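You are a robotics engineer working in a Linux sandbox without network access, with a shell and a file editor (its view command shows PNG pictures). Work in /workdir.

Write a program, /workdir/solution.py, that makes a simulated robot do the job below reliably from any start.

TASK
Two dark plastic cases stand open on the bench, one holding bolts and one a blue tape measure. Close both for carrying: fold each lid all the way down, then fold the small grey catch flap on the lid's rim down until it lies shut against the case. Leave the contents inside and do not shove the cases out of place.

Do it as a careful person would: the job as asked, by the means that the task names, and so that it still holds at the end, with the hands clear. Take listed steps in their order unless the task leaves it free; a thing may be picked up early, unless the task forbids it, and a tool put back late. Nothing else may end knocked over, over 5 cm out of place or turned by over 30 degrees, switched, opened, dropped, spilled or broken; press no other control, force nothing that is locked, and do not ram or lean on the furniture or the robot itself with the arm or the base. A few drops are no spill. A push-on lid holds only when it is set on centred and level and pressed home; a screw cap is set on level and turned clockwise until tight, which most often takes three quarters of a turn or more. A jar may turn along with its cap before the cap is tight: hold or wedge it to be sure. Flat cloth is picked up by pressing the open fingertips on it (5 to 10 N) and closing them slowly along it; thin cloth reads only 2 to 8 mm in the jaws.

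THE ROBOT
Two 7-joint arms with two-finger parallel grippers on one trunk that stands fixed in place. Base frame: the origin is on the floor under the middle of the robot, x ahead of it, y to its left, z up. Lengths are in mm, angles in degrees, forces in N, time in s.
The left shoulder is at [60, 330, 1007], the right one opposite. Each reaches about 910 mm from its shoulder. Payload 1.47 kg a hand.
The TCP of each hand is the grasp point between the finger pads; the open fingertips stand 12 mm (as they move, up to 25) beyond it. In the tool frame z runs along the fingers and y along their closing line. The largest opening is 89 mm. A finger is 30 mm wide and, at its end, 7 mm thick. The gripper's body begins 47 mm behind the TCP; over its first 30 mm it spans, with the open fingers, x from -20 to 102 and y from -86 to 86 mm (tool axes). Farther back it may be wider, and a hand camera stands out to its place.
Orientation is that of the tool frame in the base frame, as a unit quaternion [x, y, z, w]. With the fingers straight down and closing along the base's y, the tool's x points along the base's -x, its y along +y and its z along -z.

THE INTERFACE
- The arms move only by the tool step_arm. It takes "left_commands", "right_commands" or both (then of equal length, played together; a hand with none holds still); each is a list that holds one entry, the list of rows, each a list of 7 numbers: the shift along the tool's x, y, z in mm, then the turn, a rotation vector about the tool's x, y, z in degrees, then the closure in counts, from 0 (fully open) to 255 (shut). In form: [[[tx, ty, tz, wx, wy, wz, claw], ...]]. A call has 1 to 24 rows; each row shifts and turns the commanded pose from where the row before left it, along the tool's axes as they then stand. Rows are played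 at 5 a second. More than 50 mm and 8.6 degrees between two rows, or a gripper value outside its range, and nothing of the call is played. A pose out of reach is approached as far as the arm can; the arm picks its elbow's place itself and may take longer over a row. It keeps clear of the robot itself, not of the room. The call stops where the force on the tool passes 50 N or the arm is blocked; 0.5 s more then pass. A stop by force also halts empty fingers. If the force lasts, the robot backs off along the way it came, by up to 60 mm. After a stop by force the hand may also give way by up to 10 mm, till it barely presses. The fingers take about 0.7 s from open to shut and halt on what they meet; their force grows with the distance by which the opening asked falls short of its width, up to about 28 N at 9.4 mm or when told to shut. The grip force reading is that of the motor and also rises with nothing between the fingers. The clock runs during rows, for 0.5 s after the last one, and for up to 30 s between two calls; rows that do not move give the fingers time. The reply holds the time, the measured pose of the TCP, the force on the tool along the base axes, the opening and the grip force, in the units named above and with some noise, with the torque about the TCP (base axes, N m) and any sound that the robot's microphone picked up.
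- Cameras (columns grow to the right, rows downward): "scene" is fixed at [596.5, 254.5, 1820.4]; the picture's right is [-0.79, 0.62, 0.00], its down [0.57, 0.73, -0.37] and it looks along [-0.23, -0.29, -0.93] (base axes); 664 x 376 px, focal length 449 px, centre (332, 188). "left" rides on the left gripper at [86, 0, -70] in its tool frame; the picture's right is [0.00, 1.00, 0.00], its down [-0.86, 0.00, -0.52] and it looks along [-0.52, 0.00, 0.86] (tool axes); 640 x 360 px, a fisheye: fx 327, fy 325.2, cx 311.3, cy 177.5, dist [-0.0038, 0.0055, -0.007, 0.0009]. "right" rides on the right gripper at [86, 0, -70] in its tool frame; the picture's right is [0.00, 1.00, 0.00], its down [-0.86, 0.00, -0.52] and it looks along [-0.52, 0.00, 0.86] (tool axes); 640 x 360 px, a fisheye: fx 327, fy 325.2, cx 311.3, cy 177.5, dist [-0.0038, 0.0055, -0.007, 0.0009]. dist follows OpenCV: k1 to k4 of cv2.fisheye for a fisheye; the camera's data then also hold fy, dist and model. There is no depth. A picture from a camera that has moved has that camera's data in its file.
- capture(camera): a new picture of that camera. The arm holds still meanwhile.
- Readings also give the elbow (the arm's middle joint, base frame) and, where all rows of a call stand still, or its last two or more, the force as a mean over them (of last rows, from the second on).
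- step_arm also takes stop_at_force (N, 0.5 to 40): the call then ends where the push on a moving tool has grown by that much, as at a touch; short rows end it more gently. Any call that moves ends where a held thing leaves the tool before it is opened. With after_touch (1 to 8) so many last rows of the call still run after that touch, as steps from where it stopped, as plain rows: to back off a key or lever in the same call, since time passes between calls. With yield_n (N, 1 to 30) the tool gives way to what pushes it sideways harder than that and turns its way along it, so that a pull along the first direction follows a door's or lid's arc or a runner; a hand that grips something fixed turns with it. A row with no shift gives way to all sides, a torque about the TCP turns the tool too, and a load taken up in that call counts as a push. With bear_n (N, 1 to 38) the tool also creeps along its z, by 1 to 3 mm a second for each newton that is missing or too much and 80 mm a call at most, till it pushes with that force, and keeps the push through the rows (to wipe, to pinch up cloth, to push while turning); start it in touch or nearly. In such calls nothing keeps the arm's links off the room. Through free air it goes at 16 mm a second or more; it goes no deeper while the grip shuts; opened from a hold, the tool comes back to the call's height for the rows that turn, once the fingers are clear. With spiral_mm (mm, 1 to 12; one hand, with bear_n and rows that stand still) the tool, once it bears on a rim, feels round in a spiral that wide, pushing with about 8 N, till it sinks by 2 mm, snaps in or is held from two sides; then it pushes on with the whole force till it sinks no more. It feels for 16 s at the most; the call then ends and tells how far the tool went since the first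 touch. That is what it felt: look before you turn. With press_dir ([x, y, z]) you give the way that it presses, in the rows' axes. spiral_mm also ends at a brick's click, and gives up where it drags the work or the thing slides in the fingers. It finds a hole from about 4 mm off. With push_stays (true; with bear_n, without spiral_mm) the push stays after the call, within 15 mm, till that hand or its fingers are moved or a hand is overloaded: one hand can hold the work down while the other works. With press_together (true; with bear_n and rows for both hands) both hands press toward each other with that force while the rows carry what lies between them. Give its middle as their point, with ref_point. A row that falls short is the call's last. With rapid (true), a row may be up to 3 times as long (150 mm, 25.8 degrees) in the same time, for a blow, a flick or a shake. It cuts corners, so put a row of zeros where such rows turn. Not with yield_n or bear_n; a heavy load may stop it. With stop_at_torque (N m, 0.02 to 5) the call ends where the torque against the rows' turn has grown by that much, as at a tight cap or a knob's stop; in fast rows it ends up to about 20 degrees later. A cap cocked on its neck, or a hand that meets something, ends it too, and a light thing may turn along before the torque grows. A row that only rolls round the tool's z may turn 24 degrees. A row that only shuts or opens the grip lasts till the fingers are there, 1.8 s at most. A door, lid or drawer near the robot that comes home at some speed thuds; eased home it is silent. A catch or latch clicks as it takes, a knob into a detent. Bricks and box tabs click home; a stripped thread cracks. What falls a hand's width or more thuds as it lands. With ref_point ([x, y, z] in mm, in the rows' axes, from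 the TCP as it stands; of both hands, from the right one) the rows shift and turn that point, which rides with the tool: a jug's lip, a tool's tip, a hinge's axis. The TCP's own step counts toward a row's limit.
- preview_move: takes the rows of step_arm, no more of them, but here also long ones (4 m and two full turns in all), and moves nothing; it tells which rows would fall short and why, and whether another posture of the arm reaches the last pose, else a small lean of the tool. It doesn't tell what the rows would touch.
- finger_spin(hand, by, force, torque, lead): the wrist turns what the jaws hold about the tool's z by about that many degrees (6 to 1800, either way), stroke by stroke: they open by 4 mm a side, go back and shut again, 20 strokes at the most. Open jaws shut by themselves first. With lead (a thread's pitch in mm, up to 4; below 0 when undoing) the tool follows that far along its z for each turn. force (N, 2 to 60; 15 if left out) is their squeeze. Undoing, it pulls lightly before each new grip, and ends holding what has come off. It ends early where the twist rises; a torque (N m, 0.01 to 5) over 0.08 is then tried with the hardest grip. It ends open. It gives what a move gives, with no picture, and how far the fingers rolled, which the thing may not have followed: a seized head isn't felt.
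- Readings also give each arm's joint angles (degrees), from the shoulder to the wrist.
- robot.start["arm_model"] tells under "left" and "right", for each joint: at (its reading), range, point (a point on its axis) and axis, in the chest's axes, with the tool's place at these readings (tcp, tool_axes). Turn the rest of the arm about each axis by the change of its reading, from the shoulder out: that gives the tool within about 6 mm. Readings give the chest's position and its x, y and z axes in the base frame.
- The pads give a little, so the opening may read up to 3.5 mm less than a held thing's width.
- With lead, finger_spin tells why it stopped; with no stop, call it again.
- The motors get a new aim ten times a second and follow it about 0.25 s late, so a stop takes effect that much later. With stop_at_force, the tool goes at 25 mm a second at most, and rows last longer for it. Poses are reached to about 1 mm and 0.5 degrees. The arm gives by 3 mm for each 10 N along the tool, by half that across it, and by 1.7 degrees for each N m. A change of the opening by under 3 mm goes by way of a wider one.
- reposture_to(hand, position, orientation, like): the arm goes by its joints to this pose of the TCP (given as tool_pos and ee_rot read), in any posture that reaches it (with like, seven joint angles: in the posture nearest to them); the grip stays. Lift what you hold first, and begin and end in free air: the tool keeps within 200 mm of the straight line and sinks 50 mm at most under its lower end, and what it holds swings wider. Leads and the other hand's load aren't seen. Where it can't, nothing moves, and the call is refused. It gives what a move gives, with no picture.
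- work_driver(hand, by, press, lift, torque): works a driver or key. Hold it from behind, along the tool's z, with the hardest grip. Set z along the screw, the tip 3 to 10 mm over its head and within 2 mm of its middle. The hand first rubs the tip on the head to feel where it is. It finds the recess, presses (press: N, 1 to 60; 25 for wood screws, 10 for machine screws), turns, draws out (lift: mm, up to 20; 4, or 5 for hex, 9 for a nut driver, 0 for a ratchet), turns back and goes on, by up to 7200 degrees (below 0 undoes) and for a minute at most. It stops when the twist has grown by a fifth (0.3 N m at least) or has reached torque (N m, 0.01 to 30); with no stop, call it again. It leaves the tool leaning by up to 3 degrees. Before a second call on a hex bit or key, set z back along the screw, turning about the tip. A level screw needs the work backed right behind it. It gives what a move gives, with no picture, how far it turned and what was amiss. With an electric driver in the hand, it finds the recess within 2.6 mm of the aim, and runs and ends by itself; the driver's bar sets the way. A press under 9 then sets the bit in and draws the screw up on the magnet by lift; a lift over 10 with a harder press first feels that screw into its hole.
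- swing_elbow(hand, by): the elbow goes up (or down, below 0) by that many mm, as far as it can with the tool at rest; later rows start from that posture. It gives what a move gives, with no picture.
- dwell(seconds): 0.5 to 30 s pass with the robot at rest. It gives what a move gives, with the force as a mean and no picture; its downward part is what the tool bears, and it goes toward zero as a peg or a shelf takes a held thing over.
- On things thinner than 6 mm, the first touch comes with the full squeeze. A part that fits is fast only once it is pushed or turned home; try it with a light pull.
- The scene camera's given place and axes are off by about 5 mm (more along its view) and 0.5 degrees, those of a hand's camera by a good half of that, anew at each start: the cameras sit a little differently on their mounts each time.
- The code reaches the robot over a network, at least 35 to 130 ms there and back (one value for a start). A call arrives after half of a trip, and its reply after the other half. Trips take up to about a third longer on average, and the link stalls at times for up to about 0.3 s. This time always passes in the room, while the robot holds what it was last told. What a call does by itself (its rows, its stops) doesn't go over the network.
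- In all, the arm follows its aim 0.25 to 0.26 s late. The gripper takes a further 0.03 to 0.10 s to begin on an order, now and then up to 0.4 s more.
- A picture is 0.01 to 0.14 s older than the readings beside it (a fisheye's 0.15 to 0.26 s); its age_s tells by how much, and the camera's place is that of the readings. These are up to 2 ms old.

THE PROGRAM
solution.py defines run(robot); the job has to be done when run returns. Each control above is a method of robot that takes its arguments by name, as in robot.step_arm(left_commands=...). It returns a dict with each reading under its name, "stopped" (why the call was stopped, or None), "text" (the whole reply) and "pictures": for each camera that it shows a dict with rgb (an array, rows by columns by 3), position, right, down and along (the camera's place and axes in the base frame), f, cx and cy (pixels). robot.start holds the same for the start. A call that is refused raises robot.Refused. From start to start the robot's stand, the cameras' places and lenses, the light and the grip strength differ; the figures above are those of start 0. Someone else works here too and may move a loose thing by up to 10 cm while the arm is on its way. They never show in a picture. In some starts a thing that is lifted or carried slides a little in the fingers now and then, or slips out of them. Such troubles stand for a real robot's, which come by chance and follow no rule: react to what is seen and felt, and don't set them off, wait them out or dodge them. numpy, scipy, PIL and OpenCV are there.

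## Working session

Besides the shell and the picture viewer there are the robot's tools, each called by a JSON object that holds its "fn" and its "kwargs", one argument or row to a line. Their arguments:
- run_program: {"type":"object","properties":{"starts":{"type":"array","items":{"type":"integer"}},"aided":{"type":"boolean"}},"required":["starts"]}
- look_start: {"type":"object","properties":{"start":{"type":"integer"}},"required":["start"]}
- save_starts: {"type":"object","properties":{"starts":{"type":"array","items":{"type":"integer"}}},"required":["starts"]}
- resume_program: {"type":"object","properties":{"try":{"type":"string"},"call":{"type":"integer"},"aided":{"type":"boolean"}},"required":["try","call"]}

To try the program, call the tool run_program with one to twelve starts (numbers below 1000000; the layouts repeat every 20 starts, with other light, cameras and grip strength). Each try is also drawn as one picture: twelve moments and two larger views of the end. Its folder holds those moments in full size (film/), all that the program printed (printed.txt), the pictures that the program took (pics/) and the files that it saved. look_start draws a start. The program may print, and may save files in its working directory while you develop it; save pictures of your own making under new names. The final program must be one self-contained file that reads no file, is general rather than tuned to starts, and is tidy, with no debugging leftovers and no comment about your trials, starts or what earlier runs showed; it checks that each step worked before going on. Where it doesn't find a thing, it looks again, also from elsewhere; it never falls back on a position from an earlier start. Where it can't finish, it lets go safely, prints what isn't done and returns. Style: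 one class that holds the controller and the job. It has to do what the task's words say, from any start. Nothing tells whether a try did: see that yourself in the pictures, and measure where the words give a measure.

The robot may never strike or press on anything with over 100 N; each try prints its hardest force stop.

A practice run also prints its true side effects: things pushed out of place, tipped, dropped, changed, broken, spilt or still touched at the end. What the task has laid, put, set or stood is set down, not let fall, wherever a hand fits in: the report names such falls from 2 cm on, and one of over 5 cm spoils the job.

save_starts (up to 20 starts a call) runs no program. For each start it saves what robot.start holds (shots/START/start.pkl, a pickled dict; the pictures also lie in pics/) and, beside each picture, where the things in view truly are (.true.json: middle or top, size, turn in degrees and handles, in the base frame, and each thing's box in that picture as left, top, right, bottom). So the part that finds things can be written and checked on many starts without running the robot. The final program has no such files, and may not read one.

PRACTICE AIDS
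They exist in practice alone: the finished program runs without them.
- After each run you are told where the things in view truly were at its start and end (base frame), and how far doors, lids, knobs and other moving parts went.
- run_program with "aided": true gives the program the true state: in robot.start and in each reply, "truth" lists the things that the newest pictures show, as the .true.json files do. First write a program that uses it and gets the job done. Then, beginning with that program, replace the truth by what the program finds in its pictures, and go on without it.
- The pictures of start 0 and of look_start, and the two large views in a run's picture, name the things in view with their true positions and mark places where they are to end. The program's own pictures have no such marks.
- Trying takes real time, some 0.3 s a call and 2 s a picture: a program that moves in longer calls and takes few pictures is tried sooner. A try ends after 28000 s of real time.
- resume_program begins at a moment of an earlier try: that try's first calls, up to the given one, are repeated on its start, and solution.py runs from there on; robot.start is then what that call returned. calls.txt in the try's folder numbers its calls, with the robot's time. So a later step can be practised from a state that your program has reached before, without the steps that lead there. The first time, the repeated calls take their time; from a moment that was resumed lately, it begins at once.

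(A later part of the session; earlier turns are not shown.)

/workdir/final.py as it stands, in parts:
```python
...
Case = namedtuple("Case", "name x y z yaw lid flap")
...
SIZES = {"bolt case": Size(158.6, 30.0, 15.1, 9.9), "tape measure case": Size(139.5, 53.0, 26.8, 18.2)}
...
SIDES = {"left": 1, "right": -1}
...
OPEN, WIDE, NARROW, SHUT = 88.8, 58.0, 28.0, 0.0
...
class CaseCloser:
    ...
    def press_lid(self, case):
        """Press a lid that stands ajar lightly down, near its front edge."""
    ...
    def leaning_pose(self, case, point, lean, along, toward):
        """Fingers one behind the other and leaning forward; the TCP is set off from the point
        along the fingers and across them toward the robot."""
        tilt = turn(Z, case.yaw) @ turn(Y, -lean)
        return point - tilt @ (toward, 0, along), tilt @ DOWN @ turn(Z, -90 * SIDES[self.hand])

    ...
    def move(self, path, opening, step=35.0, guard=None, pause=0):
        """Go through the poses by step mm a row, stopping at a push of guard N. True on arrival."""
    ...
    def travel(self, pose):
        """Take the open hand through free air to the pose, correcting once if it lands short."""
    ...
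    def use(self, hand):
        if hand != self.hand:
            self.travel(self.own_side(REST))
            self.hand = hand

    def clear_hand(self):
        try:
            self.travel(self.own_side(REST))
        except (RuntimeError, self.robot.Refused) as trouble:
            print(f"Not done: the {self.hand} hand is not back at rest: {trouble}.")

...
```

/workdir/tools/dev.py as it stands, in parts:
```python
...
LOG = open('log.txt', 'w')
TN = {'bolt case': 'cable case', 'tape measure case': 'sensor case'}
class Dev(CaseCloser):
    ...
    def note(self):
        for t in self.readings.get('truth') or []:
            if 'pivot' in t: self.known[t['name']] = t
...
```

```bash
cd /workdir && wc -l final.py && cat final.py
```

```text
517 final.py
"""Close two open carrying cases: ease each lid down, then fold its catch flap shut.

The hand cameras find a case by fitting an edge model of it to their pictures. Lengths are in
mm and angles in degrees. A case's frame lies on the bench under the middle of its hinge, with
x pointing away from its handle and z up. Lid and flap are shut at an angle of 0.
"""
from collections import namedtuple
from itertools import product

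import cv2
import numpy as np
from numpy.linalg import norm
from scipy.spatial.transform import Rotation

Case = namedtuple("Case", "name x y z yaw lid flap")
Size = namedtuple("Size", "width tray_height lid_height handle_height")
# A straight edge between two faces, rounded by radius. A drawn edge is a border on the first
# face; any other shows only as a silhouette. Sign is 1 where its outer side is the lighter one,
# -1 where it is the darker one and 0 where it may be either.
Edge = namedtuple("Edge", "part start end face other_face radius sign drawn")

X, Y, Z = np.eye(3)

# The cases. Lid and flap points are given from their own pivots, with the flap standing out.
SIZES = {"bolt case": Size(158.6, 30.0, 15.1, 9.9), "tape measure case": Size(139.5, 53.0, 26.8, 18.2)}
FRONT, BACK, WALL = -121.5, -1.8, 1.5
HANDLE_X, HANDLE_Y, HANDLE_RADIUS = -144.3, 35.1, 3.8
LABEL_X, LABEL_SHARE = (-92.9, -70.6), 0.7
FLAP_PIVOT = np.array([-125.0, 0.0, 7.0])
FLAP_PLATE = (-16.6, -10.6, 3.4), (1.6, 10.6, 4.9)
FLAP_ROOT = (-2.5, -11.5, -3.0), (2.5, 11.5, 4.2)
FLAP_END = (-17.7, -10.6, -2.5), (-15.5, 10.6, 8.7)
HOOK = FLAP_PIVOT + (-17.7, 0.0, -2.5)
LID_SHUT, LID_UP, FLAP_SHUT, FLAP_OUT = 2.0, 55.0, 9.0, 90.0

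# The robot. How far the fingertips reach beyond the TCP depends on the opening.
SIDES = {"left": 1, "right": -1}
DOWN = np.diag([-1.0, 1.0, -1.0])
OPEN, WIDE, NARROW, SHUT = 88.8, 58.0, 28.0, 0.0
TIP_REACH = (0.0, 33.0, 61.0, 75.0, 89.0), (24.3, 24.8, 21.2, 17.6, 12.5)
TIP_THICKNESS = 7.0
ROWS_PER_CALL = 24

# The search. Places are those of the left hand, and mirrored for the right one.
USUAL_BENCH_HEIGHT = 900.0
REST = (330.0, 280.0, 1250.0)
LOOKOUTS = REST, (400.0, 90.0, 1220.0), (450.0, 330.0, 1200.0), (300.0, 120.0, 1330.0)
CLOSE_FIT, FAIR_FIT, EXPECTED_BONUS = 0.7, 0.57, 0.1
ROUNDS = 10


def turn(axis, degrees):
    return Rotation.from_rotvec(axis * degrees, degrees=True).as_matrix()


class CaseCloser:
    """Finds the cases, moves the arms and does the job. One hand works while the other rests."""

    def __init__(self, robot):
        self.robot = robot
        self.readings = robot.start
        self.hand = "left"
        self.clicked = False
        self.mounts = {}
        self.models = {name: self.case_model(size) for name, size in SIZES.items()}
        self.fingers = self.finger_model()

    # ------------------------------------------------------------------ the job

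    def run(self):
        for self.hand in SIDES:
            self.clear_hand()
        for name in SIZES:
            try:
                self.close(name)
                print(f"The {name} is closed and its catch is shut.")
            except (RuntimeError, self.robot.Refused) as trouble:
                print(f"Not done: the {name} is not closed and latched: {trouble}.")
            self.clear_hand()

    def close(self, name):
        """Take one step at a time, each from a close look that also checks the step before."""
        case = self.find(name)
        for _ in range(ROUNDS):
            self.travel(self.fork_pose(case, case.lid, NARROW, -48, 8) if case.lid > LID_UP
                        else self.tip_pose(case, -11, 50))
            seen = self.look(name, case)
            if not seen or not self.alike(seen, case):
                case = self.find(name, seen or case)
            elif seen.lid > LID_UP:
                self.lower_lid(seen)
                case = seen._replace(lid=0.0)
            elif seen.lid > LID_SHUT:
                self.press_lid(seen)
                case = seen._replace(lid=0.0)
            elif seen.flap > FLAP_SHUT:
                self.fold_flap(seen)
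                case = seen._replace(flap=0.0) if self.clicked else seen
            else:
                return
        raise RuntimeError("its lid is still up" if case.lid > LID_SHUT else "its flap was not seen shut")

    def lower_lid(self, case):
        """Straddle the flap, tip the lid forward and let it sink with its hook on the near finger."""
        self.move([], NARROW, pause=2)
        if not self.move([self.fork_pose(case, case.lid, NARROW, 13, 8)], NARROW, step=5, guard=4):
            self.back_off(NARROW)
            return
        tipping = [self.fork_pose(case, lid, NARROW, 13, 3) for lid in np.linspace(case.lid - 4, 55, 5)]
        sinking = [self.fork_pose(case, lid, WIDE, 11.5) for lid in (44, 36, 28, 20, 12, 6, 2)]
        lowered = (self.move(tipping, NARROW, step=3, guard=8)
                   and self.move([self.fork_pose(case, 50, WIDE, 12)], WIDE, step=3, guard=8)
                   and self.move(sinking, WIDE, step=5, guard=8)
                   and self.move([self.fork_pose(case, -0.2, WIDE, 11.5)], WIDE, step=0.25, guard=5)
                   and self.move([self.fork_pose(case, -1.8, WIDE, 11.5)], WIDE, step=1, guard=5))
        if not lowered:
            self.back_off(WIDE)
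            return
        place, axes = self.pose()
        heading = turn(Z, case.yaw)
        self.move([(place + heading @ shift, axes) for shift in ((-25, 0, 0), (-35, 0, 50))], WIDE, step=12)

    def press_lid(self, case):
        """Press a lid that stands ajar lightly down, near its front edge."""
        spot = (FRONT + 15, 0, SIZES[case.name].lid_height)
        above, onto = (self.leaning_pose(case, origin + axes @ spot + height * Z, 8, -np.interp(SHUT, *TIP_REACH), 0)
                       for (axes, origin), height in ((self.frames(case)["lid"], 25),
                                                      (self.frames(case._replace(lid=0))["lid"], -3)))
        self.move([], SHUT, pause=2)
        if self.move([above], SHUT, step=10):
            self.move([onto], SHUT, step=2, guard=5)
        self.back_off(SHUT)

    def fold_flap(self, case):
        """Stroke the flap down with the shut fingertips, then nudge it in until it clicks."""
        self.move([], SHUT, pause=2)
        self.clicked = False
        if self.move([self.tip_pose(case, -10, 14)], SHUT, step=10):
            for ahead in range(-10, -5):
                if not self.move([self.tip_pose(case, ahead, -17)], SHUT, step=2, guard=6) or self.clicked:
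                    break
        place, axes = self.pose()
        self.move([(place + turn(Z, case.yaw) @ (-8, 0, 5), axes), self.tip_pose(case, -11, 50)], SHUT, step=10)

    def find(self, name, last_seen=None):
        """The case as seen from in front of it, with the hand on its side waiting there."""
        case = last_seen and self.face(last_seen)
        for lookout, hand in product(LOOKOUTS, SIDES):
            if case:
                break
            self.use(hand)
            self.travel(self.own_side(lookout))
            glimpse = self.look(name)
            case = glimpse and self.face(glimpse)
        if not case:
            raise RuntimeError("it was not found")
        return case

    def face(self, case):
        self.use("left" if case.y > 0 else "right")
        axes, origin = self.frames(case)["tray"]
        self.travel((origin + axes @ (-180, 0, 290), axes @ DOWN))
        return self.look(case.name, case)

    def alike(self, case, other):
        """Whether lid and flap pivot lie where they were thought to be."""
        return (norm(self.frames(case)["flap"][1] - self.frames(other)["flap"][1]) < 12
                and abs(case.yaw - other.yaw) < 5 and (case.lid > LID_UP) == (other.lid > LID_UP))

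    # ------------------------------------------------------------------ poses of the hand

    def leaning_pose(self, case, point, lean, along, toward):
        """Fingers one behind the other and leaning forward; the TCP is set off from the point
        along the fingers and across them toward the robot."""
        tilt = turn(Z, case.yaw) @ turn(Y, -lean)
        return point - tilt @ (toward, 0, along), tilt @ DOWN @ turn(Z, -90 * SIDES[self.hand])

    def fork_pose(self, case, lid, opening, depth, gap=0.0):
        """Fingertips depth past the flap's hook at this lid angle, the near finger gap off it."""
        axes, origin = self.frames(case._replace(lid=lid))["lid"]
        lean = np.interp(lid, (0, 50, 75, 110), (52, 36, 36, 1))
        return self.leaning_pose(case, origin + axes @ HOOK, lean,
                                 depth - np.interp(opening, *TIP_REACH), gap - opening / 2)

    def tip_pose(self, case, ahead, above):
        """Far edge of the shut fingertips at this offset from the flap's pivot."""
        point = self.frames(case)["flap"][1] + turn(Z, case.yaw) @ (ahead, 0, above)
        return self.leaning_pose(case, point, 8, -np.interp(SHUT, *TIP_REACH), TIP_THICKNESS)

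    def own_side(self, place):
        return np.multiply(place, (1, SIDES[self.hand], 1)), DOWN

    # ------------------------------------------------------------------ moving

    def pose(self):
        return (np.array(self.readings[f"{self.hand}_tool_pos"], float),
                Rotation.from_quat(self.readings[f"{self.hand}_ee_rot"]).as_matrix())

    def move(self, path, opening, step=35.0, guard=None, pause=0):
        """Go through the poses by step mm a row, stopping at a push of guard N. True on arrival."""
        place, axes = self.pose()
        rows = []
        for goal, goal_axes in path:
            twist = Rotation.from_matrix(axes.T @ goal_axes).as_rotvec(degrees=True)
            count = 1 + int(max(norm(goal - place) / step, norm(twist) / min(7.0, step)))
            for _ in range(count):
                rows.append([*(axes.T @ (goal - place) / count), *(twist / count)])
                axes = axes @ turn(twist, 1 / count)
            place = goal
        claw = round(255 * (1 - opening / OPEN))
        rows = [[*map(float, row), claw] for row in rows + pause * [np.zeros(6)]]
        limit = {"stop_at_force": guard} if guard else {}
        for first in range(0, len(rows), ROWS_PER_CALL):
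            commands = {f"{self.hand}_commands": [rows[first:first + ROWS_PER_CALL]]}
            self.readings = self.robot.step_arm(**commands, **limit)
            self.clicked |= "click" in self.readings["text"]
            if self.readings["stopped"]:
                return False
        return norm(self.pose()[0] - place) < 10

    def travel(self, pose):
        """Take the open hand through free air to the pose, correcting once if it lands short."""
        for _ in range(2):
            if self.move([pose], OPEN, pause=2):
                return
            if self.readings["stopped"]:
                self.back_off(OPEN)
                break
        raise RuntimeError(f"the {self.hand} hand could not get to {np.round(pose[0]).tolist()}")

    def back_off(self, opening):
        place, axes = self.pose()
        self.move([(place - 50 * axes[:, 2], axes)], opening, step=10)

    def use(self, hand):
        if hand != self.hand:
            self.travel(self.own_side(REST))
            self.hand = hand

    def clear_hand(self):
        try:
            self.travel(self.own_side(REST))
        except (RuntimeError, self.robot.Refused) as trouble:
            print(f"Not done: the {self.hand} hand is not back at rest: {trouble}.")

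    # ------------------------------------------------------------------ seeing

    def look(self, name, expected=None):
        """Take a picture with the open hand; the case as it shows there, or None."""
        picture = self.robot.capture(camera=self.hand)["pictures"][self.hand]
        return self.recognise(self.calibrated(picture), name, expected)

    def recognise(self, view, name, expected):
        """Fit the case where it is expected; unless that fits closely, search the whole view too."""
        fits = [self.fit_case(view, expected)] if expected else []
        if not fits or self.support(view, fits[0]) < CLOSE_FIT:
            guesses = self.guess_from_handles(view, name, expected.z if expected else USUAL_BENCH_HEIGHT)
            fits += [self.fit_case(view, guess) for guess in guesses]
        case = max(fits, key=lambda fit: self.support(view, fit))
        return case if self.support(view, case) > FAIR_FIT else None

    def calibrated(self, picture):
        """The picture's gradients and camera, whose place on the hand is taken from where the
        open fingers show. The clearest sight of them so far counts."""
        place, axes = self.pose()
        grey = np.asarray(picture["rgb"], np.float32).mean(axis=2)
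        view = {**picture, "tool": (axes, place),
                "axes": np.column_stack([picture["right"], picture["down"], picture["along"]]),
                "slope": np.dstack(np.gradient(cv2.GaussianBlur(grey, (0, 0), 0.9))[::-1]),
                "level": cv2.GaussianBlur(grey, (0, 0), 2) + 8}

        def setup(mount):
            return {**view, "eye": place + axes @ mount}, {"finger": view["tool"]}

        def clarity(mount, slack=1.2):
            return self.agreement(self.fingers, *setup(mount), slack=slack)

        given = axes.T @ (picture["position"] - place)
        guesses = sorted((given + shift for shift in product(range(-8, 9, 2), repeat=3)),
                         key=lambda mount: -clarity(mount, 2.5))
        fits = [self.fit_edges(self.fingers, setup, guess, (3, 3, 3), (6, 4, 3, 2)) for guess in guesses[:5]]
        mount = max(fits, key=clarity)
        if self.hand not in self.mounts or clarity(mount) > self.mounts[self.hand][1]:
            self.mounts[self.hand] = mount, clarity(mount)
        return setup(self.mounts[self.hand][0])[0]

    def guess_from_handles(self, view, name, bench):
        """Rough cases behind the darkest U shapes in a plan view of the bench."""
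        cell, half = 1.5, 36
        xs, ys = np.arange(250, 850, cell), np.arange(-600, 600, cell)
        plane = np.dstack(np.broadcast_arrays(xs[:, None], ys, bench + SIZES[name].handle_height))
        plan = cv2.remap(np.log(view["rgb"].mean(axis=2) + 8).astype(np.float32),
                         self.project(view, plane).astype(np.float32), None, cv2.INTER_LINEAR)
        ridges = np.minimum(cv2.morphologyEx(plan, cv2.MORPH_BLACKHAT, np.ones((9, 9))), 0.5)

        def bar_score(ends, yaw):
            ends = np.round(half + (np.array(ends) @ turn(Z, yaw)[:2, :2].T)[:, ::-1] / cell).astype(int)
            bar = cv2.line(np.zeros((2 * half + 1,) * 2, np.float32), *ends.tolist(), 1.0, 3)
            shape = (cv2.GaussianBlur(bar, (0, 0), 1.2) - cv2.GaussianBlur(bar, (0, 0), 4)) / bar.sum()
            return cv2.matchTemplate(ridges, shape, cv2.TM_CCORR)

        bars = [((0, -HANDLE_Y), (0, HANDLE_Y))] + [((5, y), (16, y)) for y in (-HANDLE_Y, HANDLE_Y)]
        yaws = np.arange(-48, 49, 6)
        scores = np.array([np.min([bar_score(ends, yaw) for ends in bars], axis=0) for yaw in yaws])
        guesses = []
        for _ in range(12):
            k, i, j = np.unravel_index(scores.argmax(), scores.shape)
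            scores[:, max(0, i - 15):i + 15, max(0, j - 15):j + 15] = -np.inf
            origin = (xs[i + half], ys[j + half], bench) - HANDLE_X * turn(Z, yaws[k])[:, 0]
            guesses.append(self.fit_tray(view, Case(name, *origin, yaws[k], 0.0, FLAP_OUT)))
        return sorted(guesses, key=lambda case: -self.support(view, case, ("tray", "handle")))[:3]

    def fit_tray(self, view, case):
        return self.refine(view, case, {"x": 10, "y": 10, "yaw": 5}, (8, 5, 3), ("tray", "handle"))

    def fit_case(self, view, guess):
        """Fit the tray from several sides, then the lid's angle, then all of it, then the flap."""
        near = [guess._replace(x=guess.x + dx, y=guess.y + dy) for dx, dy in ((0, 0), (6, 0), (-6, 0), (0, 6), (0, -6))]
        tray = max((self.fit_tray(view, case) for case in near),
                   key=lambda case: self.support(view, case, ("tray", "handle")))
        lids = sorted((tray._replace(lid=lid) for lid in np.arange(0, 111, 1.5)),
                      key=lambda case: -self.support(view, case, slack=2.5))
        fits = [self.refine(view, case, {"x": 3, "y": 3, "z": 3, "yaw": 2, "lid": 3}, (8, 5, 4, 3, 2))
                for case in near + lids[:3]]
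        case = max(fits, key=lambda fit: self.support(view, fit))
        flaps = (case._replace(flap=flap) for flap in np.arange(0, FLAP_OUT + 1, 2))
        return max(flaps, key=lambda fit: self.support(view, fit, ("flap",))
                   + EXPECTED_BONUS * (abs(fit.flap - guess.flap) < 5))

    def refine(self, view, case, spreads, reaches, parts=None):
        def changed(values):
            return case._replace(**dict(zip(spreads, values)))

        return changed(self.fit_edges(self.models[case.name], lambda values: (view, self.frames(changed(values))),
                                      [getattr(case, key) for key in spreads], list(spreads.values()), reaches, parts))

    def support(self, view, case, parts=None, slack=1.2):
        return self.agreement(self.models[case.name], view, self.frames(case), parts, slack)

    # ------------------------------------------------------------------ fitting edge models

    def agreement(self, model, view, frames, parts=None, slack=1.2):
        """Share of the model's visible outline that lies within slack pixels of a picture edge."""
        outline = self.outline(model, view, frames, parts)
        offset, clear = self.match(view, outline, 2 * slack)
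        return np.sum(clear * np.exp(-0.5 * (offset / slack) ** 2)) / (len(clear) + 10)

    def fit_edges(self, model, setup, values, spreads, reaches, parts=None):
        """Robust least squares on values, which setup turns into a view and the parts' frames.
        Each round seeks edges within its reach in pixels; spreads hold values near their start."""
        first = values = np.array(values, float)
        prior = 1.0 / np.square(spreads)
        for reach in reaches:
            view, frames = setup(values)
            outline = self.outline(model, view, frames, parts)
            offset, clear = self.match(view, outline, reach)
            slopes = []
            for nudge in 0.01 * np.eye(len(values)):
                view, frames = setup(values + nudge)
                pixels = self.project(view, self.to_base(frames, outline["part"], outline["local"]))
                slopes.append(((pixels - outline["pixel"]) * outline["normal"]).sum(axis=1) / 0.01)
            slopes, change = np.array(slopes), np.zeros(len(values))
            for scale in np.geomspace(reach, max(0.6, reach / 5), 5):
                weighted = slopes * clear / (1 + ((offset - change @ slopes) / scale) ** 2) ** 2
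                change = np.linalg.solve(weighted @ slopes.T + np.diag(prior),
                                         weighted @ offset + prior * (first - values))
            values = values + change
        return values

    @staticmethod
    def match(view, outline, reach):
        """Offset of the likeliest picture edge along each normal, and how clear it is (0 to 1)."""
        if not len(outline["pixel"]):
            return np.zeros(0), np.zeros(0)
        steps = np.arange(-reach - 1, reach + 1.01, 0.5)
        normal, sign = outline["normal"][:, None], outline["sign"][:, None]
        spots = (outline["pixel"][:, None] + steps[:, None] * normal).astype(np.float32)
        slope, level = (cv2.remap(view[key], spots, None, cv2.INTER_CUBIC, borderMode=cv2.BORDER_REPLICATE)
                        for key in ("slope", "level"))
        across = (slope * normal).sum(axis=2)
        parallel = np.abs(across) > 0.85 * norm(slope, axis=2)
        across = np.where(sign == 0, np.abs(across), sign * across)
        before, here, after = across[:, :-2], across[:, 1:-1], across[:, 2:]
        peak = (here > before) & (here >= after) & (here > 0) & parallel[:, 1:-1]
        contrast = np.where(peak, here / level[:, 1:-1], 0.0)
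        clear = contrast ** 2 / (contrast ** 2 + 0.025 ** 2)
        offset = steps[1:-1] + 0.25 * (after - before) / np.where(peak, 2 * here - before - after, np.inf)
        best = np.arange(len(clear)), np.argmax(clear * np.exp(-(offset / reach) ** 2), axis=1)
        return offset[best], clear[best]

    def outline(self, model, view, frames, parts=None):
        """The model's edge points that show in the view, with their pixels and outward normals."""
        part, drawn = model["part"], model["drawn"]
        point = self.to_base(frames, part, model["point"])
        tangent, face, other_face = (self.to_base(frames, part, model[key], shifted=False)
                                     for key in ("tangent", "face", "other_face"))
        ray = (point - view["eye"]) / norm(point - view["eye"], axis=1, keepdims=True)
        out = np.cross(tangent, ray)
        shows = (norm(out, axis=1) > 0.2) & np.isin(part, parts or list(frames))
        out /= norm(out, axis=1, keepdims=True) + 1e-9
        out *= np.sign((out * np.where(drawn[:, None], other_face, face + other_face)).sum(axis=1))[:, None]
        shows &= np.where(drawn, (ray * face).sum(axis=1) < -0.2,
                          np.minimum((out * face).sum(axis=1), (out * other_face).sum(axis=1)) >= 0)
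        point += model["radius"][:, None] * out
        for owner, low, high in model["solids"]:
            hidden = self.behind(view["eye"], point, frames.get(owner, view["tool"]), low, high)
            shows &= ~hidden | ((part == owner) & (owner != "flap"))
        pixel = self.project(view, point)
        shows &= (pixel > 4).all(axis=1) & (pixel < np.array(view["level"].shape[::-1]) - 5).all(axis=1)
        part, point, pixel = part[shows], point[shows], pixel[shows]
        run, outward = (self.project(view, point + 0.1 * way[shows]) - pixel for way in (tangent, out))
        normal = run[:, ::-1] * (1, -1) / norm(run, axis=1, keepdims=True)
        normal *= np.sign((normal * outward).sum(axis=1))[:, None]
        inverse = {key: (axes.T, -axes.T @ origin) for key, (axes, origin) in frames.items()}
        return {"part": part, "local": self.to_base(inverse, part, point), "pixel": pixel,
                "normal": normal, "sign": model["sign"][shows]}

    @staticmethod
    def project(view, points):
        x, y, z = np.moveaxis((points - view["eye"]) @ view["axes"], -1, 0)
        radius = np.hypot(x, y) + 1e-9
        angle = np.arctan2(radius, z)
        scale = angle * np.polyval([*view["dist"][::-1], 1.0], angle ** 2) / radius
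        return np.stack([view["cx"] + view["f"] * scale * x, view["cy"] + view["fy"] * scale * y], axis=-1)

    @staticmethod
    def behind(eye, points, frame, low, high):
        """Which points a box hides from the eye."""
        axes, origin = frame
        start, end = (points - origin) @ axes, (eye - origin) @ axes
        a, b = (np.array([low, high])[:, None] - start) / (end - start + 1e-9)
        return np.maximum(np.minimum(a, b).max(axis=1), 0) < np.minimum(np.maximum(a, b).min(axis=1), 1)

    @staticmethod
    def to_base(frames, parts, vectors, shifted=True):
        result = np.zeros_like(vectors)
        for part, (axes, origin) in frames.items():
            result[parts == part] = vectors[parts == part] @ axes.T + (origin if shifted else 0)
        return result

    @staticmethod
    def frames(case):
        """Axes and origin of each part of the case in the base frame."""
        tray = turn(Z, case.yaw), np.array([case.x, case.y, case.z])
        lid = tray[0] @ turn(Y, case.lid), tray[1] + SIZES[case.name].tray_height * Z
        flap = lid[0] @ turn(Y, case.flap - FLAP_OUT), lid[1] + lid[0] @ FLAP_PIVOT
        return {"tray": tray, "handle": tray, "lid": lid, "flap": flap}

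    # ------------------------------------------------------------------ the edge models

    def case_model(self, size):
        half = size.width / 2
        tray = (FRONT, -half, 0), (BACK, half, size.tray_height)
        lid = (FRONT, -half, 0), (BACK, half, size.lid_height)
        # A rim shows as the border of the dark inside; the hinge blurs the edges next to it.
        edges = [edge for edge in self.box_edges("tray", *tray, 1, corner=8.8, bottom=2.0) if edge.other_face[2] <= 0]
        edges += [edge for edge in self.box_edges("lid", *lid, 0, corner=8.8, top=3.8)
                  if edge.other_face[2] >= 0 or edge.face[1]]
        edges += self.border_edges("tray", (FRONT + WALL, BACK), half - WALL, size.tray_height, Z, 1, 8)[:3]
        edges += self.border_edges("lid", (FRONT + 0.4, BACK), half, 0, -Z, 1, 8)[:1]
        edges += self.border_edges("lid", LABEL_X, LABEL_SHARE * half, size.lid_height, Z, -1, 1)
        edges += self.box_edges("flap", *FLAP_PLATE, 0) + self.box_edges("flap", *FLAP_END, 0)
        bars = [((HANDLE_X, 8 - HANDLE_Y), (HANDLE_X, HANDLE_Y - 8), X)]
        bars += [((HANDLE_X + 8, y), (FRONT - 3, y), Y) for y in (-HANDLE_Y, HANDLE_Y)]
        edges += [Edge("handle", (*start, size.handle_height), (*end, size.handle_height),
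                       side * way, side * way, HANDLE_RADIUS, 1, False)
                  for (start, end, way), side in product(bars, (-1, 1))]
        solids = [(part, np.subtract(low, margin), np.add(high, margin)) for part, (low, high), margin in
                  (("tray", tray, 0.3), ("lid", lid, 0.3), ("flap", FLAP_PLATE, -0.3), ("flap", FLAP_END, -0.3),
                   ("flap", FLAP_ROOT, 0.0))]
        solids += [("hand", (-17, side * inner, -60), (17, side * outer, reach))
                   for side, (inner, outer, reach) in product((-1, 1), ((42, 55, 15), (38, 90, -8)))]
        return self.sampled(edges, solids)

    def finger_model(self):
        edges = [edge for low, high in ((-52.5, -44.9), (44.9, 52.5))
                 for edge in self.box_edges("finger", (-15, low, -2.8), (15, high, 11.2), 1)
                 if edge.other_face[2] >= 0]
        return self.sampled(edges, [])

    @staticmethod
    def box_edges(part, low, high, sign, corner=0.0, bottom=0.0, top=0.0):
        """The twelve edges of a box, with the upright, bottom and top ones rounded as given."""
        edges = []
        for (along, i, j), side_i, side_j in product(((0, 1, 2), (1, 0, 2), (2, 0, 1)), (-1, 1), (-1, 1)):
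            radius = corner if along == 2 else bottom if side_j < 0 else top
            start, end = np.array(low, float), np.array(high, float)
            for k, side in ((i, side_i), (j, side_j)):
                start[k] = end[k] = low[k] + radius if side < 0 else high[k] - radius
            start[along] += bottom if along == 2 else corner
            end[along] -= top if along == 2 else corner
            edges.append(Edge(part, start, end, side_i * np.eye(3)[i], side_j * np.eye(3)[j], radius, sign, False))
        return edges

    @staticmethod
    def border_edges(part, xs, half, z, face, sign, trim):
        """Front, sides and back of a level rectangle, each cut short by trim at its ends."""
        front, back = (Edge(part, (x, trim - half, z), (x, half - trim, z), face, way, 0.0, sign, True)
                       for x, way in zip(xs, (-X, X)))
        sides = (Edge(part, (xs[0] + trim, side * half, z), (xs[1] - trim, side * half, z),
                      face, side * Y, 0.0, sign, True) for side in (-1, 1))
        return [front, *sides, back]

    @staticmethod
    def sampled(edges, solids):
        """Points along the edges, closer together on small parts, and the boxes that may hide them."""
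        rows = []
        for edge in edges:
            run = np.subtract(edge.end, edge.start)
            count = max(2, round(norm(run) / (2 if edge.part in ("flap", "finger") else 4)))
            rows += [{**edge._asdict(), "point": edge.start + run * (k + 0.5) / count, "tangent": run / norm(run)}
                     for k in range(count)]
        return {"solids": solids, **{key: np.array([row[key] for row in rows]) for key in rows[0]}}


def run(robot):
    CaseCloser(robot).run()
```

```bash
cd /workdir && cat tools/mk.sh tools/lg.sh tools/dev.py && ls tools && ls runs | tail -20
```

```text
cat final.py tools/dev.py tools/x3.py > solution.py; echo "PLAN, FAKE = $1, $2" >> solution.py
for d in runs/$1_*; do echo == $d; sed -n '/--- dragged/,$p' $d/log.txt | grep -E "LOOK|heard|ok=0|reach|stale" | sed -E 's/ mount.*//; s/ off=.*w=[0-9.]+//; s/LOOK (l|r)[a-z]+/\1/' | cut -c1-170; done


import pickle
LOG = open('log.txt', 'w')
TN = {'bolt case': 'cable case', 'tape measure case': 'sensor case'}
class Dev(CaseCloser):
    known = {}
    data = []
    def note(self):
        for t in self.readings.get('truth') or []:
            if 'pivot' in t: self.known[t['name']] = t
    def tr(self, name):
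        self.note()
        t, c = self.known.get(TN[name] + ' lid'), self.known.get(TN[name] + ' catch')
        if not t or not c: return ''
        return f"true {t['pivot']} yaw {np.degrees(np.arctan2(-t['axis'][0], t['axis'][1])):.1f} lid {t['now']} flap {c['now']}"
    def look(self, name, expected=None):
        r = self.robot.capture(camera=self.hand); self.readings = {**self.readings, **r}
        return self.recognise(self.calibrated(r['pictures'][self.hand]), name, expected)
    def recognise(self, view, name, expected):
        c = super().recognise(view, name, expected)
        print('LOOK', self.hand, name[:4], c and np.round(c[1:], 1).tolist(), c and round(self.support(view, c), 2), self.tr(name),
              'mount', np.round(self.mounts[self.hand][0], 1), round(self.mounts[self.hand][1], 2), file=LOG, flush=True)
        self.data.append(dict(hand=self.hand, name=name, expected=expected and tuple(expected), got=c and tuple(c), truth=dict(self.known), mount=self.mounts[self.hand],
                              pic=self.readings['pictures'][self.hand], r={k: v for k, v in self.readings.items() if k not in ('pictures', 'truth', 'text')}))
        return c
    def move(self, path, opening, **kw):
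        sounds = []
        real = self.robot.step_arm
        class Spy:
            Refused = self.robot.Refused
            def step_arm(_, **k):
                r = real(**k); sounds.extend(l[:90] for l in r['text'].split('\n') if 'heard' in l or 'reach' in l); return r
        robot, self.robot = self.robot, Spy()
        try: ok = super().move(path, opening, **kw)
        finally: self.robot = robot
        r, h = self.readings, self.hand; self.note()
        off = np.round(self.pose()[0] - path[-1][0], 1).tolist() if path else ''
        print(f"  t={r['clock']} {h[0]} ok={int(ok)} p={np.round(r[h + '_tool_pos']).astype(int).tolist()} off={off} F={r[h + '_ft_force']} w={r[h + '_width']} {(r['stopped'] or '')[:60]} {sounds or ''}", file=LOG, flush=True)
        return ok
    def before(self): pass
def run(robot):
    d = Dev(robot); d.note(); d.before()
    try: d.run()
    finally: pickle.dump(d.data, open('data.pkl', 'wb'))
aided_old.py
ba.py
base.py
cam.py
dev.py
ds.py
e1.py
e2.py
e3.py
e4.py
e5.py
e6.py
lg.sh
mk.sh
mont.py
summ.py
t1.py
t10.py
t2.py
t3.py
t4.py
t5.py
t6.py
t7.py
t8.py
t9.py
v1.py
v2.py
v3.py
v4.py
v5.py
vis.py
x1.py
x2.py
x3.py
007_start4
007_start5
007_start6
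007_start7
007_start8
007_start9
008_start13
008_start14
009_start13
010_start13
011_start14
011_start15
011_start16
012_start15
013_start17
014_start18
015_start19
016_start17
017_start18
018_start19
```

```bash
cd /workdir && cp final.py solution.py && cat tools/x3.py
```

```text
PLANS = [
    dict(b=(100, 0, 0), t=(100, 0, 0)),
    dict(b=(-45, -50, -55), t=(-60, -30, -50)),
    dict(b=(-15, 65, 55), t=(-25, 60, 50)),
    dict(),
]
class X3(Dev):
    stale = None
    def drag(self, name, dx, dy, dyaw):
        t = self.known[TN[name] + ' lid']; c = Case(name, t['pivot'][0], t['pivot'][1], 900., 0., 74., 90.)
        self.use('left' if name[0] == 'b' else 'right')
        o = np.array([c.x, c.y, 900.]); top = SIZES[name].tray_height
        if dyaw == 0:
            p = o + (-145, 0, 26); w = OPEN; dx += 8
        else:
            p = o + (-98, dyaw, top + 10); w = SHUT
        self.travel((p + (0, 0, 200), DOWN)); self.move([(p + (0, 0, 50), DOWN)], w, pause=3); self.move([(p, DOWN)], w, step=8)
        self.move([(p + (dx, dy, 0), DOWN)], w, step=5)
        e = p + (0.93 * dx, 0.93 * dy, 0)
        self.move([(e, DOWN), (e + (0, 0, 50), DOWN), (np.array([400, e[1], 1200]), DOWN)], w, step=15); self.clear_hand()
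    def before(self):
        self.rng = np.random.default_rng(int(abs(self.readings['left_tool_pos'][0]) * 10))
        for self.hand in SIDES: self.clear_hand()
        p = PLANS[PLAN]
        for name in SIZES:
            if name[0] in p: self.drag(name, *p[name[0]])
        print('--- dragged', file=LOG); self.faked = set()
    def find(self, name, last_seen=None):
        c = super().find(name, last_seen)
        if FAKE and name not in self.faked:
            self.faked.add(name); a = self.rng.uniform(0, 6.28); r = self.rng.uniform(15, 100)
            print('--- stale by', round(r * np.cos(a)), round(r * np.sin(a)), file=LOG)
            c = c._replace(x=min(c.x + r * np.cos(a), 700), y=c.y + r * np.sin(a))
        return c
def run(robot):
    d = X3(robot); d.note(); d.before()
    try: d.run()
    finally: pickle.dump(d.data, open('data.pkl', 'wb'))
```

{"fn": "run_program", "kwargs": {
  "starts": [100,101,102]
}}

```text
start 100: the program ran to its end; ended at 118 s after 52 calls; force stops 0; side effects: none; picture: runs/019_start100/film.png
truly, at the start (base frame, mm): cable case lid middle [586.0, 200.0, 992.0], turned to 73.9 degrees (shut 0.0, open 110.0); cable case catch middle [564.0, 200.0, 1061.0], turned to 90.0 degrees (shut 0.0, open 90.0); sensor case lid middle [615.0, -50.0, 1018.0], turned to 74.0 degrees (shut 0.0, open 110.0); sensor case catch middle [584.0, -50.0, 1084.0], turned to 90.0 degrees (shut 0.0, open 90.0); bit case catch middle [714.0, -91.0, 1258.0], turned to -0.0 degrees (shut 0.0, open 90.0); copper wire reel middle [500.0, -268.0, 932.0], turned -90.0 degrees; tape measure middle [550.0, -50.0, 937.0], turned -90.0 degrees; socket set case catch middle [714.0, -259.0, 1262.0], turned to -0.0 degrees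 (shut 0.0, open 90.0); ten-millimetre bolt middle [500.0, 200.0, 913.0], turned -90.0 degrees; sensor case middle [538.0, -50.0, 928.0], turned -90.0 degrees; charger case catch middle [715.0, 295.0, 1197.0], turned to -0.0 degrees (shut 0.0, open 90.0); ten-millimetre bolt middle [530.0, 200.0, 913.0], turned -90.0 degrees; cable case middle [518.0, 200.0, 917.0], turned -90.0 degrees; ten-millimetre bolt middle [560.0, 200.0, 913.0], turned -90.0 degrees; bit case middle [768.0, -91.0, 1247.0], turned -90.0 degrees; bit case lid middle [781.0, -91.0, 1272.0], turned to -0.0 degrees (shut 0.0, open 110.0)
truly, at the end (base frame, mm): cable case lid middle [531.0, 200.0, 941.0], turned to -0.0 degrees (shut 0.0, open 110.0); cable case catch middle [466.0, 200.0, 928.0], turned to 0.1 degrees (shut 0.0, open 90.0); sensor case lid middle [551.0, -50.0, 973.0], turned to -0.0 degrees (shut 0.0, open 110.0); sensor case catch middle [485.0, -50.0, 951.0], turned to 0.1 degrees (shut 0.0, open 90.0); copper wire reel middle [500.0, -268.0, 932.0], turned -90.0 degrees; socket set case catch middle [714.0, -259.0, 1262.0], turned to -0.0 degrees (shut 0.0, open 90.0); charger case catch middle [715.0, 295.0, 1197.0], turned to -0.0 degrees (shut 0.0, open 90.0); cable case middle [519.0, 200.0, 917.0], turned -90.0 degrees; bit case catch middle [714.0, -91.0, 1258.0], turned to -0.0 degrees (shut 0.0, open 90.0); socket set case middle [768.0, -259.0, 1249.0], turned -90.0 degrees; tape measure middle [550.0, -50.0, 937.0], turned -90.0 degrees
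truly, parts that move: cable case lid turns from 0 (shut) to 110 (open) degrees: 73.9 at the start, -0 to 73.9 on the way, -0 at the end; cable case catch turns from 0 (shut) to 90 (open) degrees: 90 at the start, 0.1 to 90 on the way, 0.1 at the end; sensor case lid turns from 0 (shut) to 110 (open) degrees: 74 at the start, -0 to 74 on the way, -0 at the end; sensor case catch turns from 0 (shut) to 90 (open) degrees: 90 at the start, 0.1 to 90 on the way, 0.1 at the end; bit case catch turns from 0 (shut) to 90 (open) degrees: -0 at the start, -0 to -0 on the way, -0 at the end; socket set case catch turns from 0 (shut) to 90 (open) degrees: -0 at the start, -0 to -0 on the way, -0 at the end; charger case catch turns from 0 (shut) to 90 (open) degrees: -0 at the start, -0 to -0 on the way, -0 at the end; bit case lid turns from 0 (shut) to 110 (open) degrees: -0 at the start, -0 to -0 on the way, -0 at the end
The bolt case is closed and its catch is shut.
The tape measure case is closed and its catch is shut.

start 101: the program ran to its end; ended at 115 s after 53 calls; force stops 0; side effects: none; picture: runs/019_start101/film.png
truly, at the start (base frame, mm): cable case lid middle [586.0, 100.0, 992.0], turned to 73.9 degrees (shut 0.0, open 110.0); cable case catch middle [564.0, 100.0, 1061.0], turned to 90.0 degrees (shut 0.0, open 90.0); sensor case lid middle [615.0, -150.0, 1018.0], turned to 74.0 degrees (shut 0.0, open 110.0); sensor case catch middle [584.0, -150.0, 1084.0], turned to 90.0 degrees (shut 0.0, open 90.0); ten-millimetre bolt middle [500.0, 100.0, 913.0], turned -90.0 degrees; ten-millimetre bolt middle [530.0, 100.0, 913.0], turned -90.0 degrees; cable case middle [518.0, 100.0, 917.0], turned -90.0 degrees; charger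 case catch middle [715.0, 195.0, 1197.0], turned to -0.0 degrees (shut 0.0, open 90.0); ten-millimetre bolt middle [560.0, 100.0, 913.0], turned -90.0 degrees
truly, at the end (base frame, mm): cable case lid middle [534.0, 100.0, 941.0], turned to -0.0 degrees (shut 0.0, open 110.0); cable case catch middle [468.0, 100.0, 928.0], turned to -0.0 degrees (shut 0.0, open 90.0); sensor case lid middle [551.0, -150.0, 973.0], turned to -0.0 degrees (shut 0.0, open 110.0); sensor case catch middle [485.0, -150.0, 951.0], turned to 0.1 degrees (shut 0.0, open 90.0); copper wire reel middle [500.0, -368.0, 932.0], turned -90.0 degrees; charger case catch middle [715.0, 195.0, 1197.0], turned to -0.0 degrees (shut 0.0, open 90.0); tape measure middle [551.0, -150.0, 937.0], turned -90.0 degrees; sensor case middle [539.0, -150.0, 928.0], turned -90.0 degrees; cable case middle [522.0, 100.0, 917.0], turned -90.0 degrees
truly, parts that move: cable case lid turns from 0 (shut) to 110 (open) degrees: 73.9 at the start, -0 to 73.9 on the way, -0 at the end; cable case catch turns from 0 (shut) to 90 (open) degrees: 90 at the start, -0 to 90 on the way, -0 at the end; sensor case lid turns from 0 (shut) to 110 (open) degrees: 74 at the start, -0 to 74 on the way, -0 at the end; sensor case catch turns from 0 (shut) to 90 (open) degrees: 90 at the start, 0.1 to 90 on the way, 0.1 at the end; charger case catch turns from 0 (shut) to 90 (open) degrees: -0 at the start, -0 to -0 on the way, -0 at the end; socket set case catch turns from 0 (shut) to 90 (open) degrees: -0 at the start, -0 to -0 on the way, -0 at the end; charger case lid turns from 0 (shut) to 110 (open) degrees: -0 at the start, -0 to -0 on the way, -0 at the end; bit case lid turns from 0 (shut) to 110 (open) degrees: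 -0 at the start, -0 to -0 on the way, -0 at the end
The bolt case is closed and its catch is shut.
The tape measure case is closed and its catch is shut.

start 102: the program ran to its end; ended at 121 s after 53 calls; force stops 0; side effects: none; picture: runs/019_start102/film.png
truly, at the start (base frame, mm): cable case lid middle [586.0, 150.0, 992.0], turned to 73.9 degrees (shut 0.0, open 110.0); cable case catch middle [564.0, 150.0, 1061.0], turned to 90.0 degrees (shut 0.0, open 90.0); sensor case lid middle [615.0, -100.0, 1018.0], turned to 74.0 degrees (shut 0.0, open 110.0); sensor case catch middle [584.0, -100.0, 1084.0], turned to 90.0 degrees (shut 0.0, open 90.0); ten-millimetre bolt middle [500.0, 150.0, 913.0], turned -90.0 degrees; tape measure middle [550.0, -100.0, 937.0], turned -90.0 degrees; ten-millimetre bolt middle [530.0, 150.0, 913.0], turned -90.0 degrees; cable case middle [518.0, 150.0, 917.0], turned -90.0 degrees; sensor case middle [538.0, -100.0, 928.0], turned -90.0 degrees; copper wire reel middle [500.0, -318.0, 932.0], turned -90.0 degrees; ten-millimetre bolt middle [560.0, 150.0, 913.0], turned -90.0 degrees; charger case catch middle [715.0, 245.0, 1197.0], turned to -0.0 degrees (shut 0.0, open 90.0); charger case middle [768.0, 245.0, 1184.0], turned -90.0 degrees; charger case lid middle [780.0, 245.0, 1212.0], turned to -0.0 degrees (shut 0.0, open 110.0); socket set case middle [768.0, -309.0, 1249.0], turned -90.0 degrees
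truly, at the end (base frame, mm): cable case lid middle [532.0, 150.0, 941.0], turned to -0.0 degrees (shut 0.0, open 110.0); cable case catch middle [466.0, 150.0, 928.0], turned to -0.0 degrees (shut 0.0, open 90.0); sensor case lid middle [551.0, -100.0, 973.0], turned to -0.0 degrees (shut 0.0, open 110.0); sensor case catch middle [485.0, -100.0, 951.0], turned to -0.0 degrees (shut 0.0, open 90.0); copper wire reel middle [500.0, -318.0, 932.0], turned -90.0 degrees; socket set case catch middle [714.0, -309.0, 1262.0], turned to -0.0 degrees (shut 0.0, open 90.0); charger case catch middle [715.0, 245.0, 1197.0], turned to -0.0 degrees (shut 0.0, open 90.0); cable case middle [520.0, 150.0, 917.0], turned -90.0 degrees; tape measure middle [551.0, -100.0, 937.0], turned -90.0 degrees; sensor case middle [539.0, -100.0, 928.0], turned -90.0 degrees; socket set case middle [768.0, -309.0, 1249.0], turned -90.0 degrees
truly, parts that move: cable case lid turns from 0 (shut) to 110 (open) degrees: 73.9 at the start, -0 to 73.9 on the way, -0 at the end; cable case catch turns from 0 (shut) to 90 (open) degrees: 90 at the start, -0 to 90 on the way, -0 at the end; sensor case lid turns from 0 (shut) to 110 (open) degrees: 74 at the start, -0 to 74 on the way, -0 at the end; sensor case catch turns from 0 (shut) to 90 (open) degrees: 90 at the start, -0 to 90 on the way, -0 at the end; charger case catch turns from 0 (shut) to 90 (open) degrees: -0 at the start, -0 to -0 on the way, -0 at the end; charger case lid turns from 0 (shut) to 110 (open) degrees: -0 at the start, -0 to -0 on the way, -0 at the end; socket set case catch turns from 0 (shut) to 90 (open) degrees: -0 at the start, -0 to -0 on the way, -0 at the end; socket set case lid turns from 0 (shut) to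 110 (open) degrees: -0 at the start, -0 to -0 on the way, -0 at the end
The bolt case is closed and its catch is shut.
The tape measure case is closed and its catch is shut.
```

View /workdir/runs/019_start101/film.png

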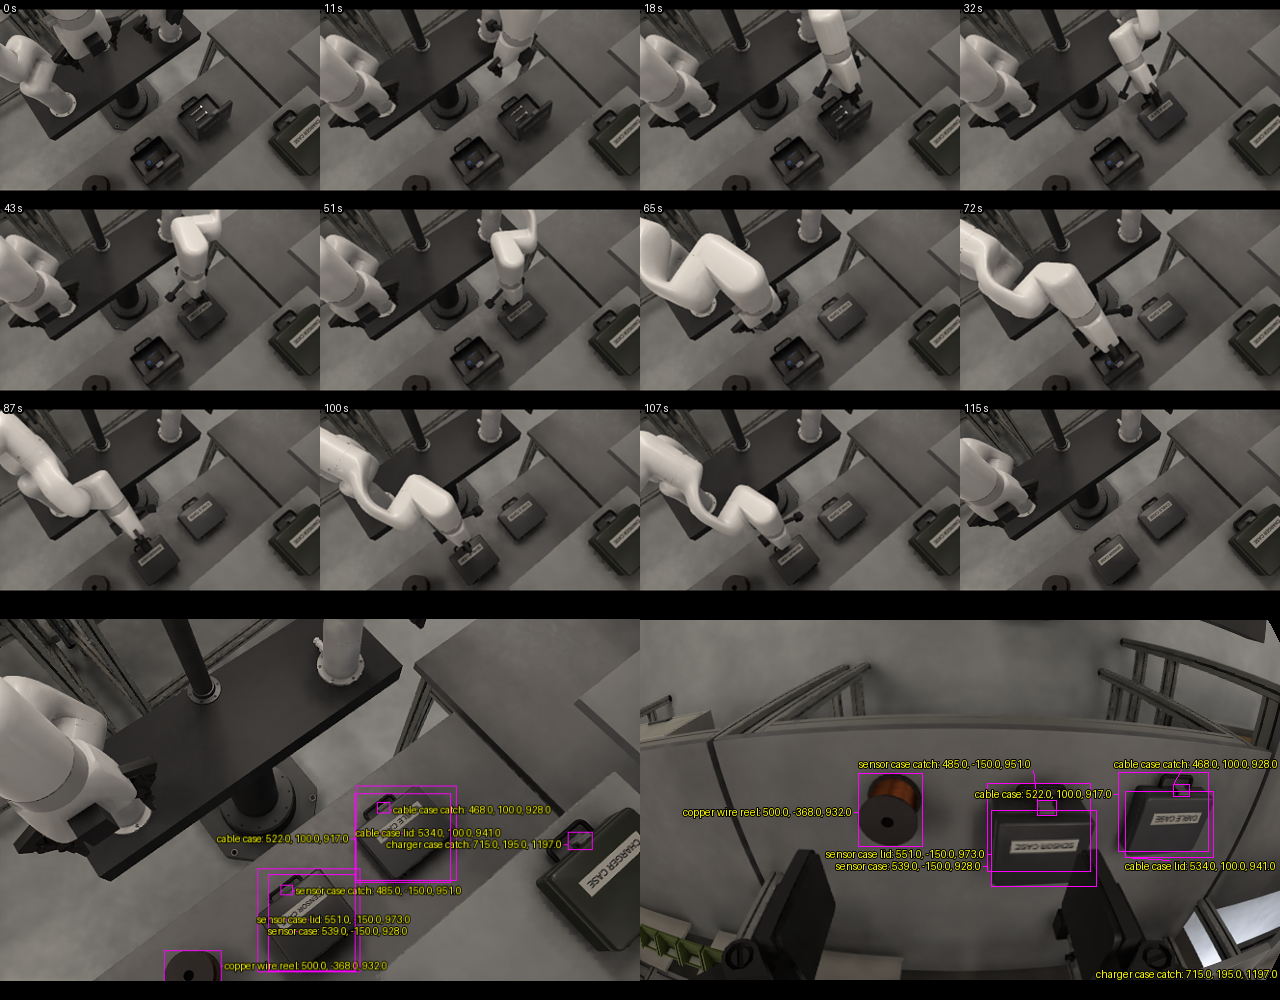

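```bash
cd /workdir && cat > tools/x4.py <<'EOF'

class X4(Dev):
    def shove(self, name, dx):
        t = self.known[TN[name] + ' lid']; c = Case(name, t['pivot'][0], t['pivot'][1], 900., 0., 74., 90.)
        self.use('left' if name[0] == 'b' else 'right')
        o = np.array([c.x, c.y, 900.]); top = SIZES[name].tray_height
        P = lambda x, z: self.leaning_pose(c, o + (x, 0, z), 42, -24.3, 0)
        self.travel(P(-200, top + 110)); self.move([P(-150, top + 30)], SHUT, pause=3); self.move([P(-135, top - 7)], SHUT, step=8)
        self.move([P(-127 + dx, top - 7)], SHUT, step=4)
        self.move([P(-140 + dx, top - 2), P(-200 + dx, top + 60), P(-220, top + 150)], SHUT, step=15); self.clear_hand()
    def before(self):
        for self.hand in SIDES: self.clear_hand()
        if DX:
            for name in SIZES: self.shove(name, DX)
        print('--- dragged', file=LOG); self.pressed = set()
    def fold_flap(self, case):
        if PRESS and case.name not in self.pressed:
            self.pressed.add(case.name); print('--- stale press', file=LOG)
            return self.press_lid(case._replace(lid=6.0))
        super().fold_flap(case)
def run(robot):
    d = X4(robot); d.note(); d.before()
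    try: d.run()
    finally: pickle.dump(d.data, open('data.pkl', 'wb'))
EOF
cat final.py tools/dev.py tools/x4.py > solution.py; echo "DX, PRESS = 95, 1" >> solution.py
```

```text
(no output)
```

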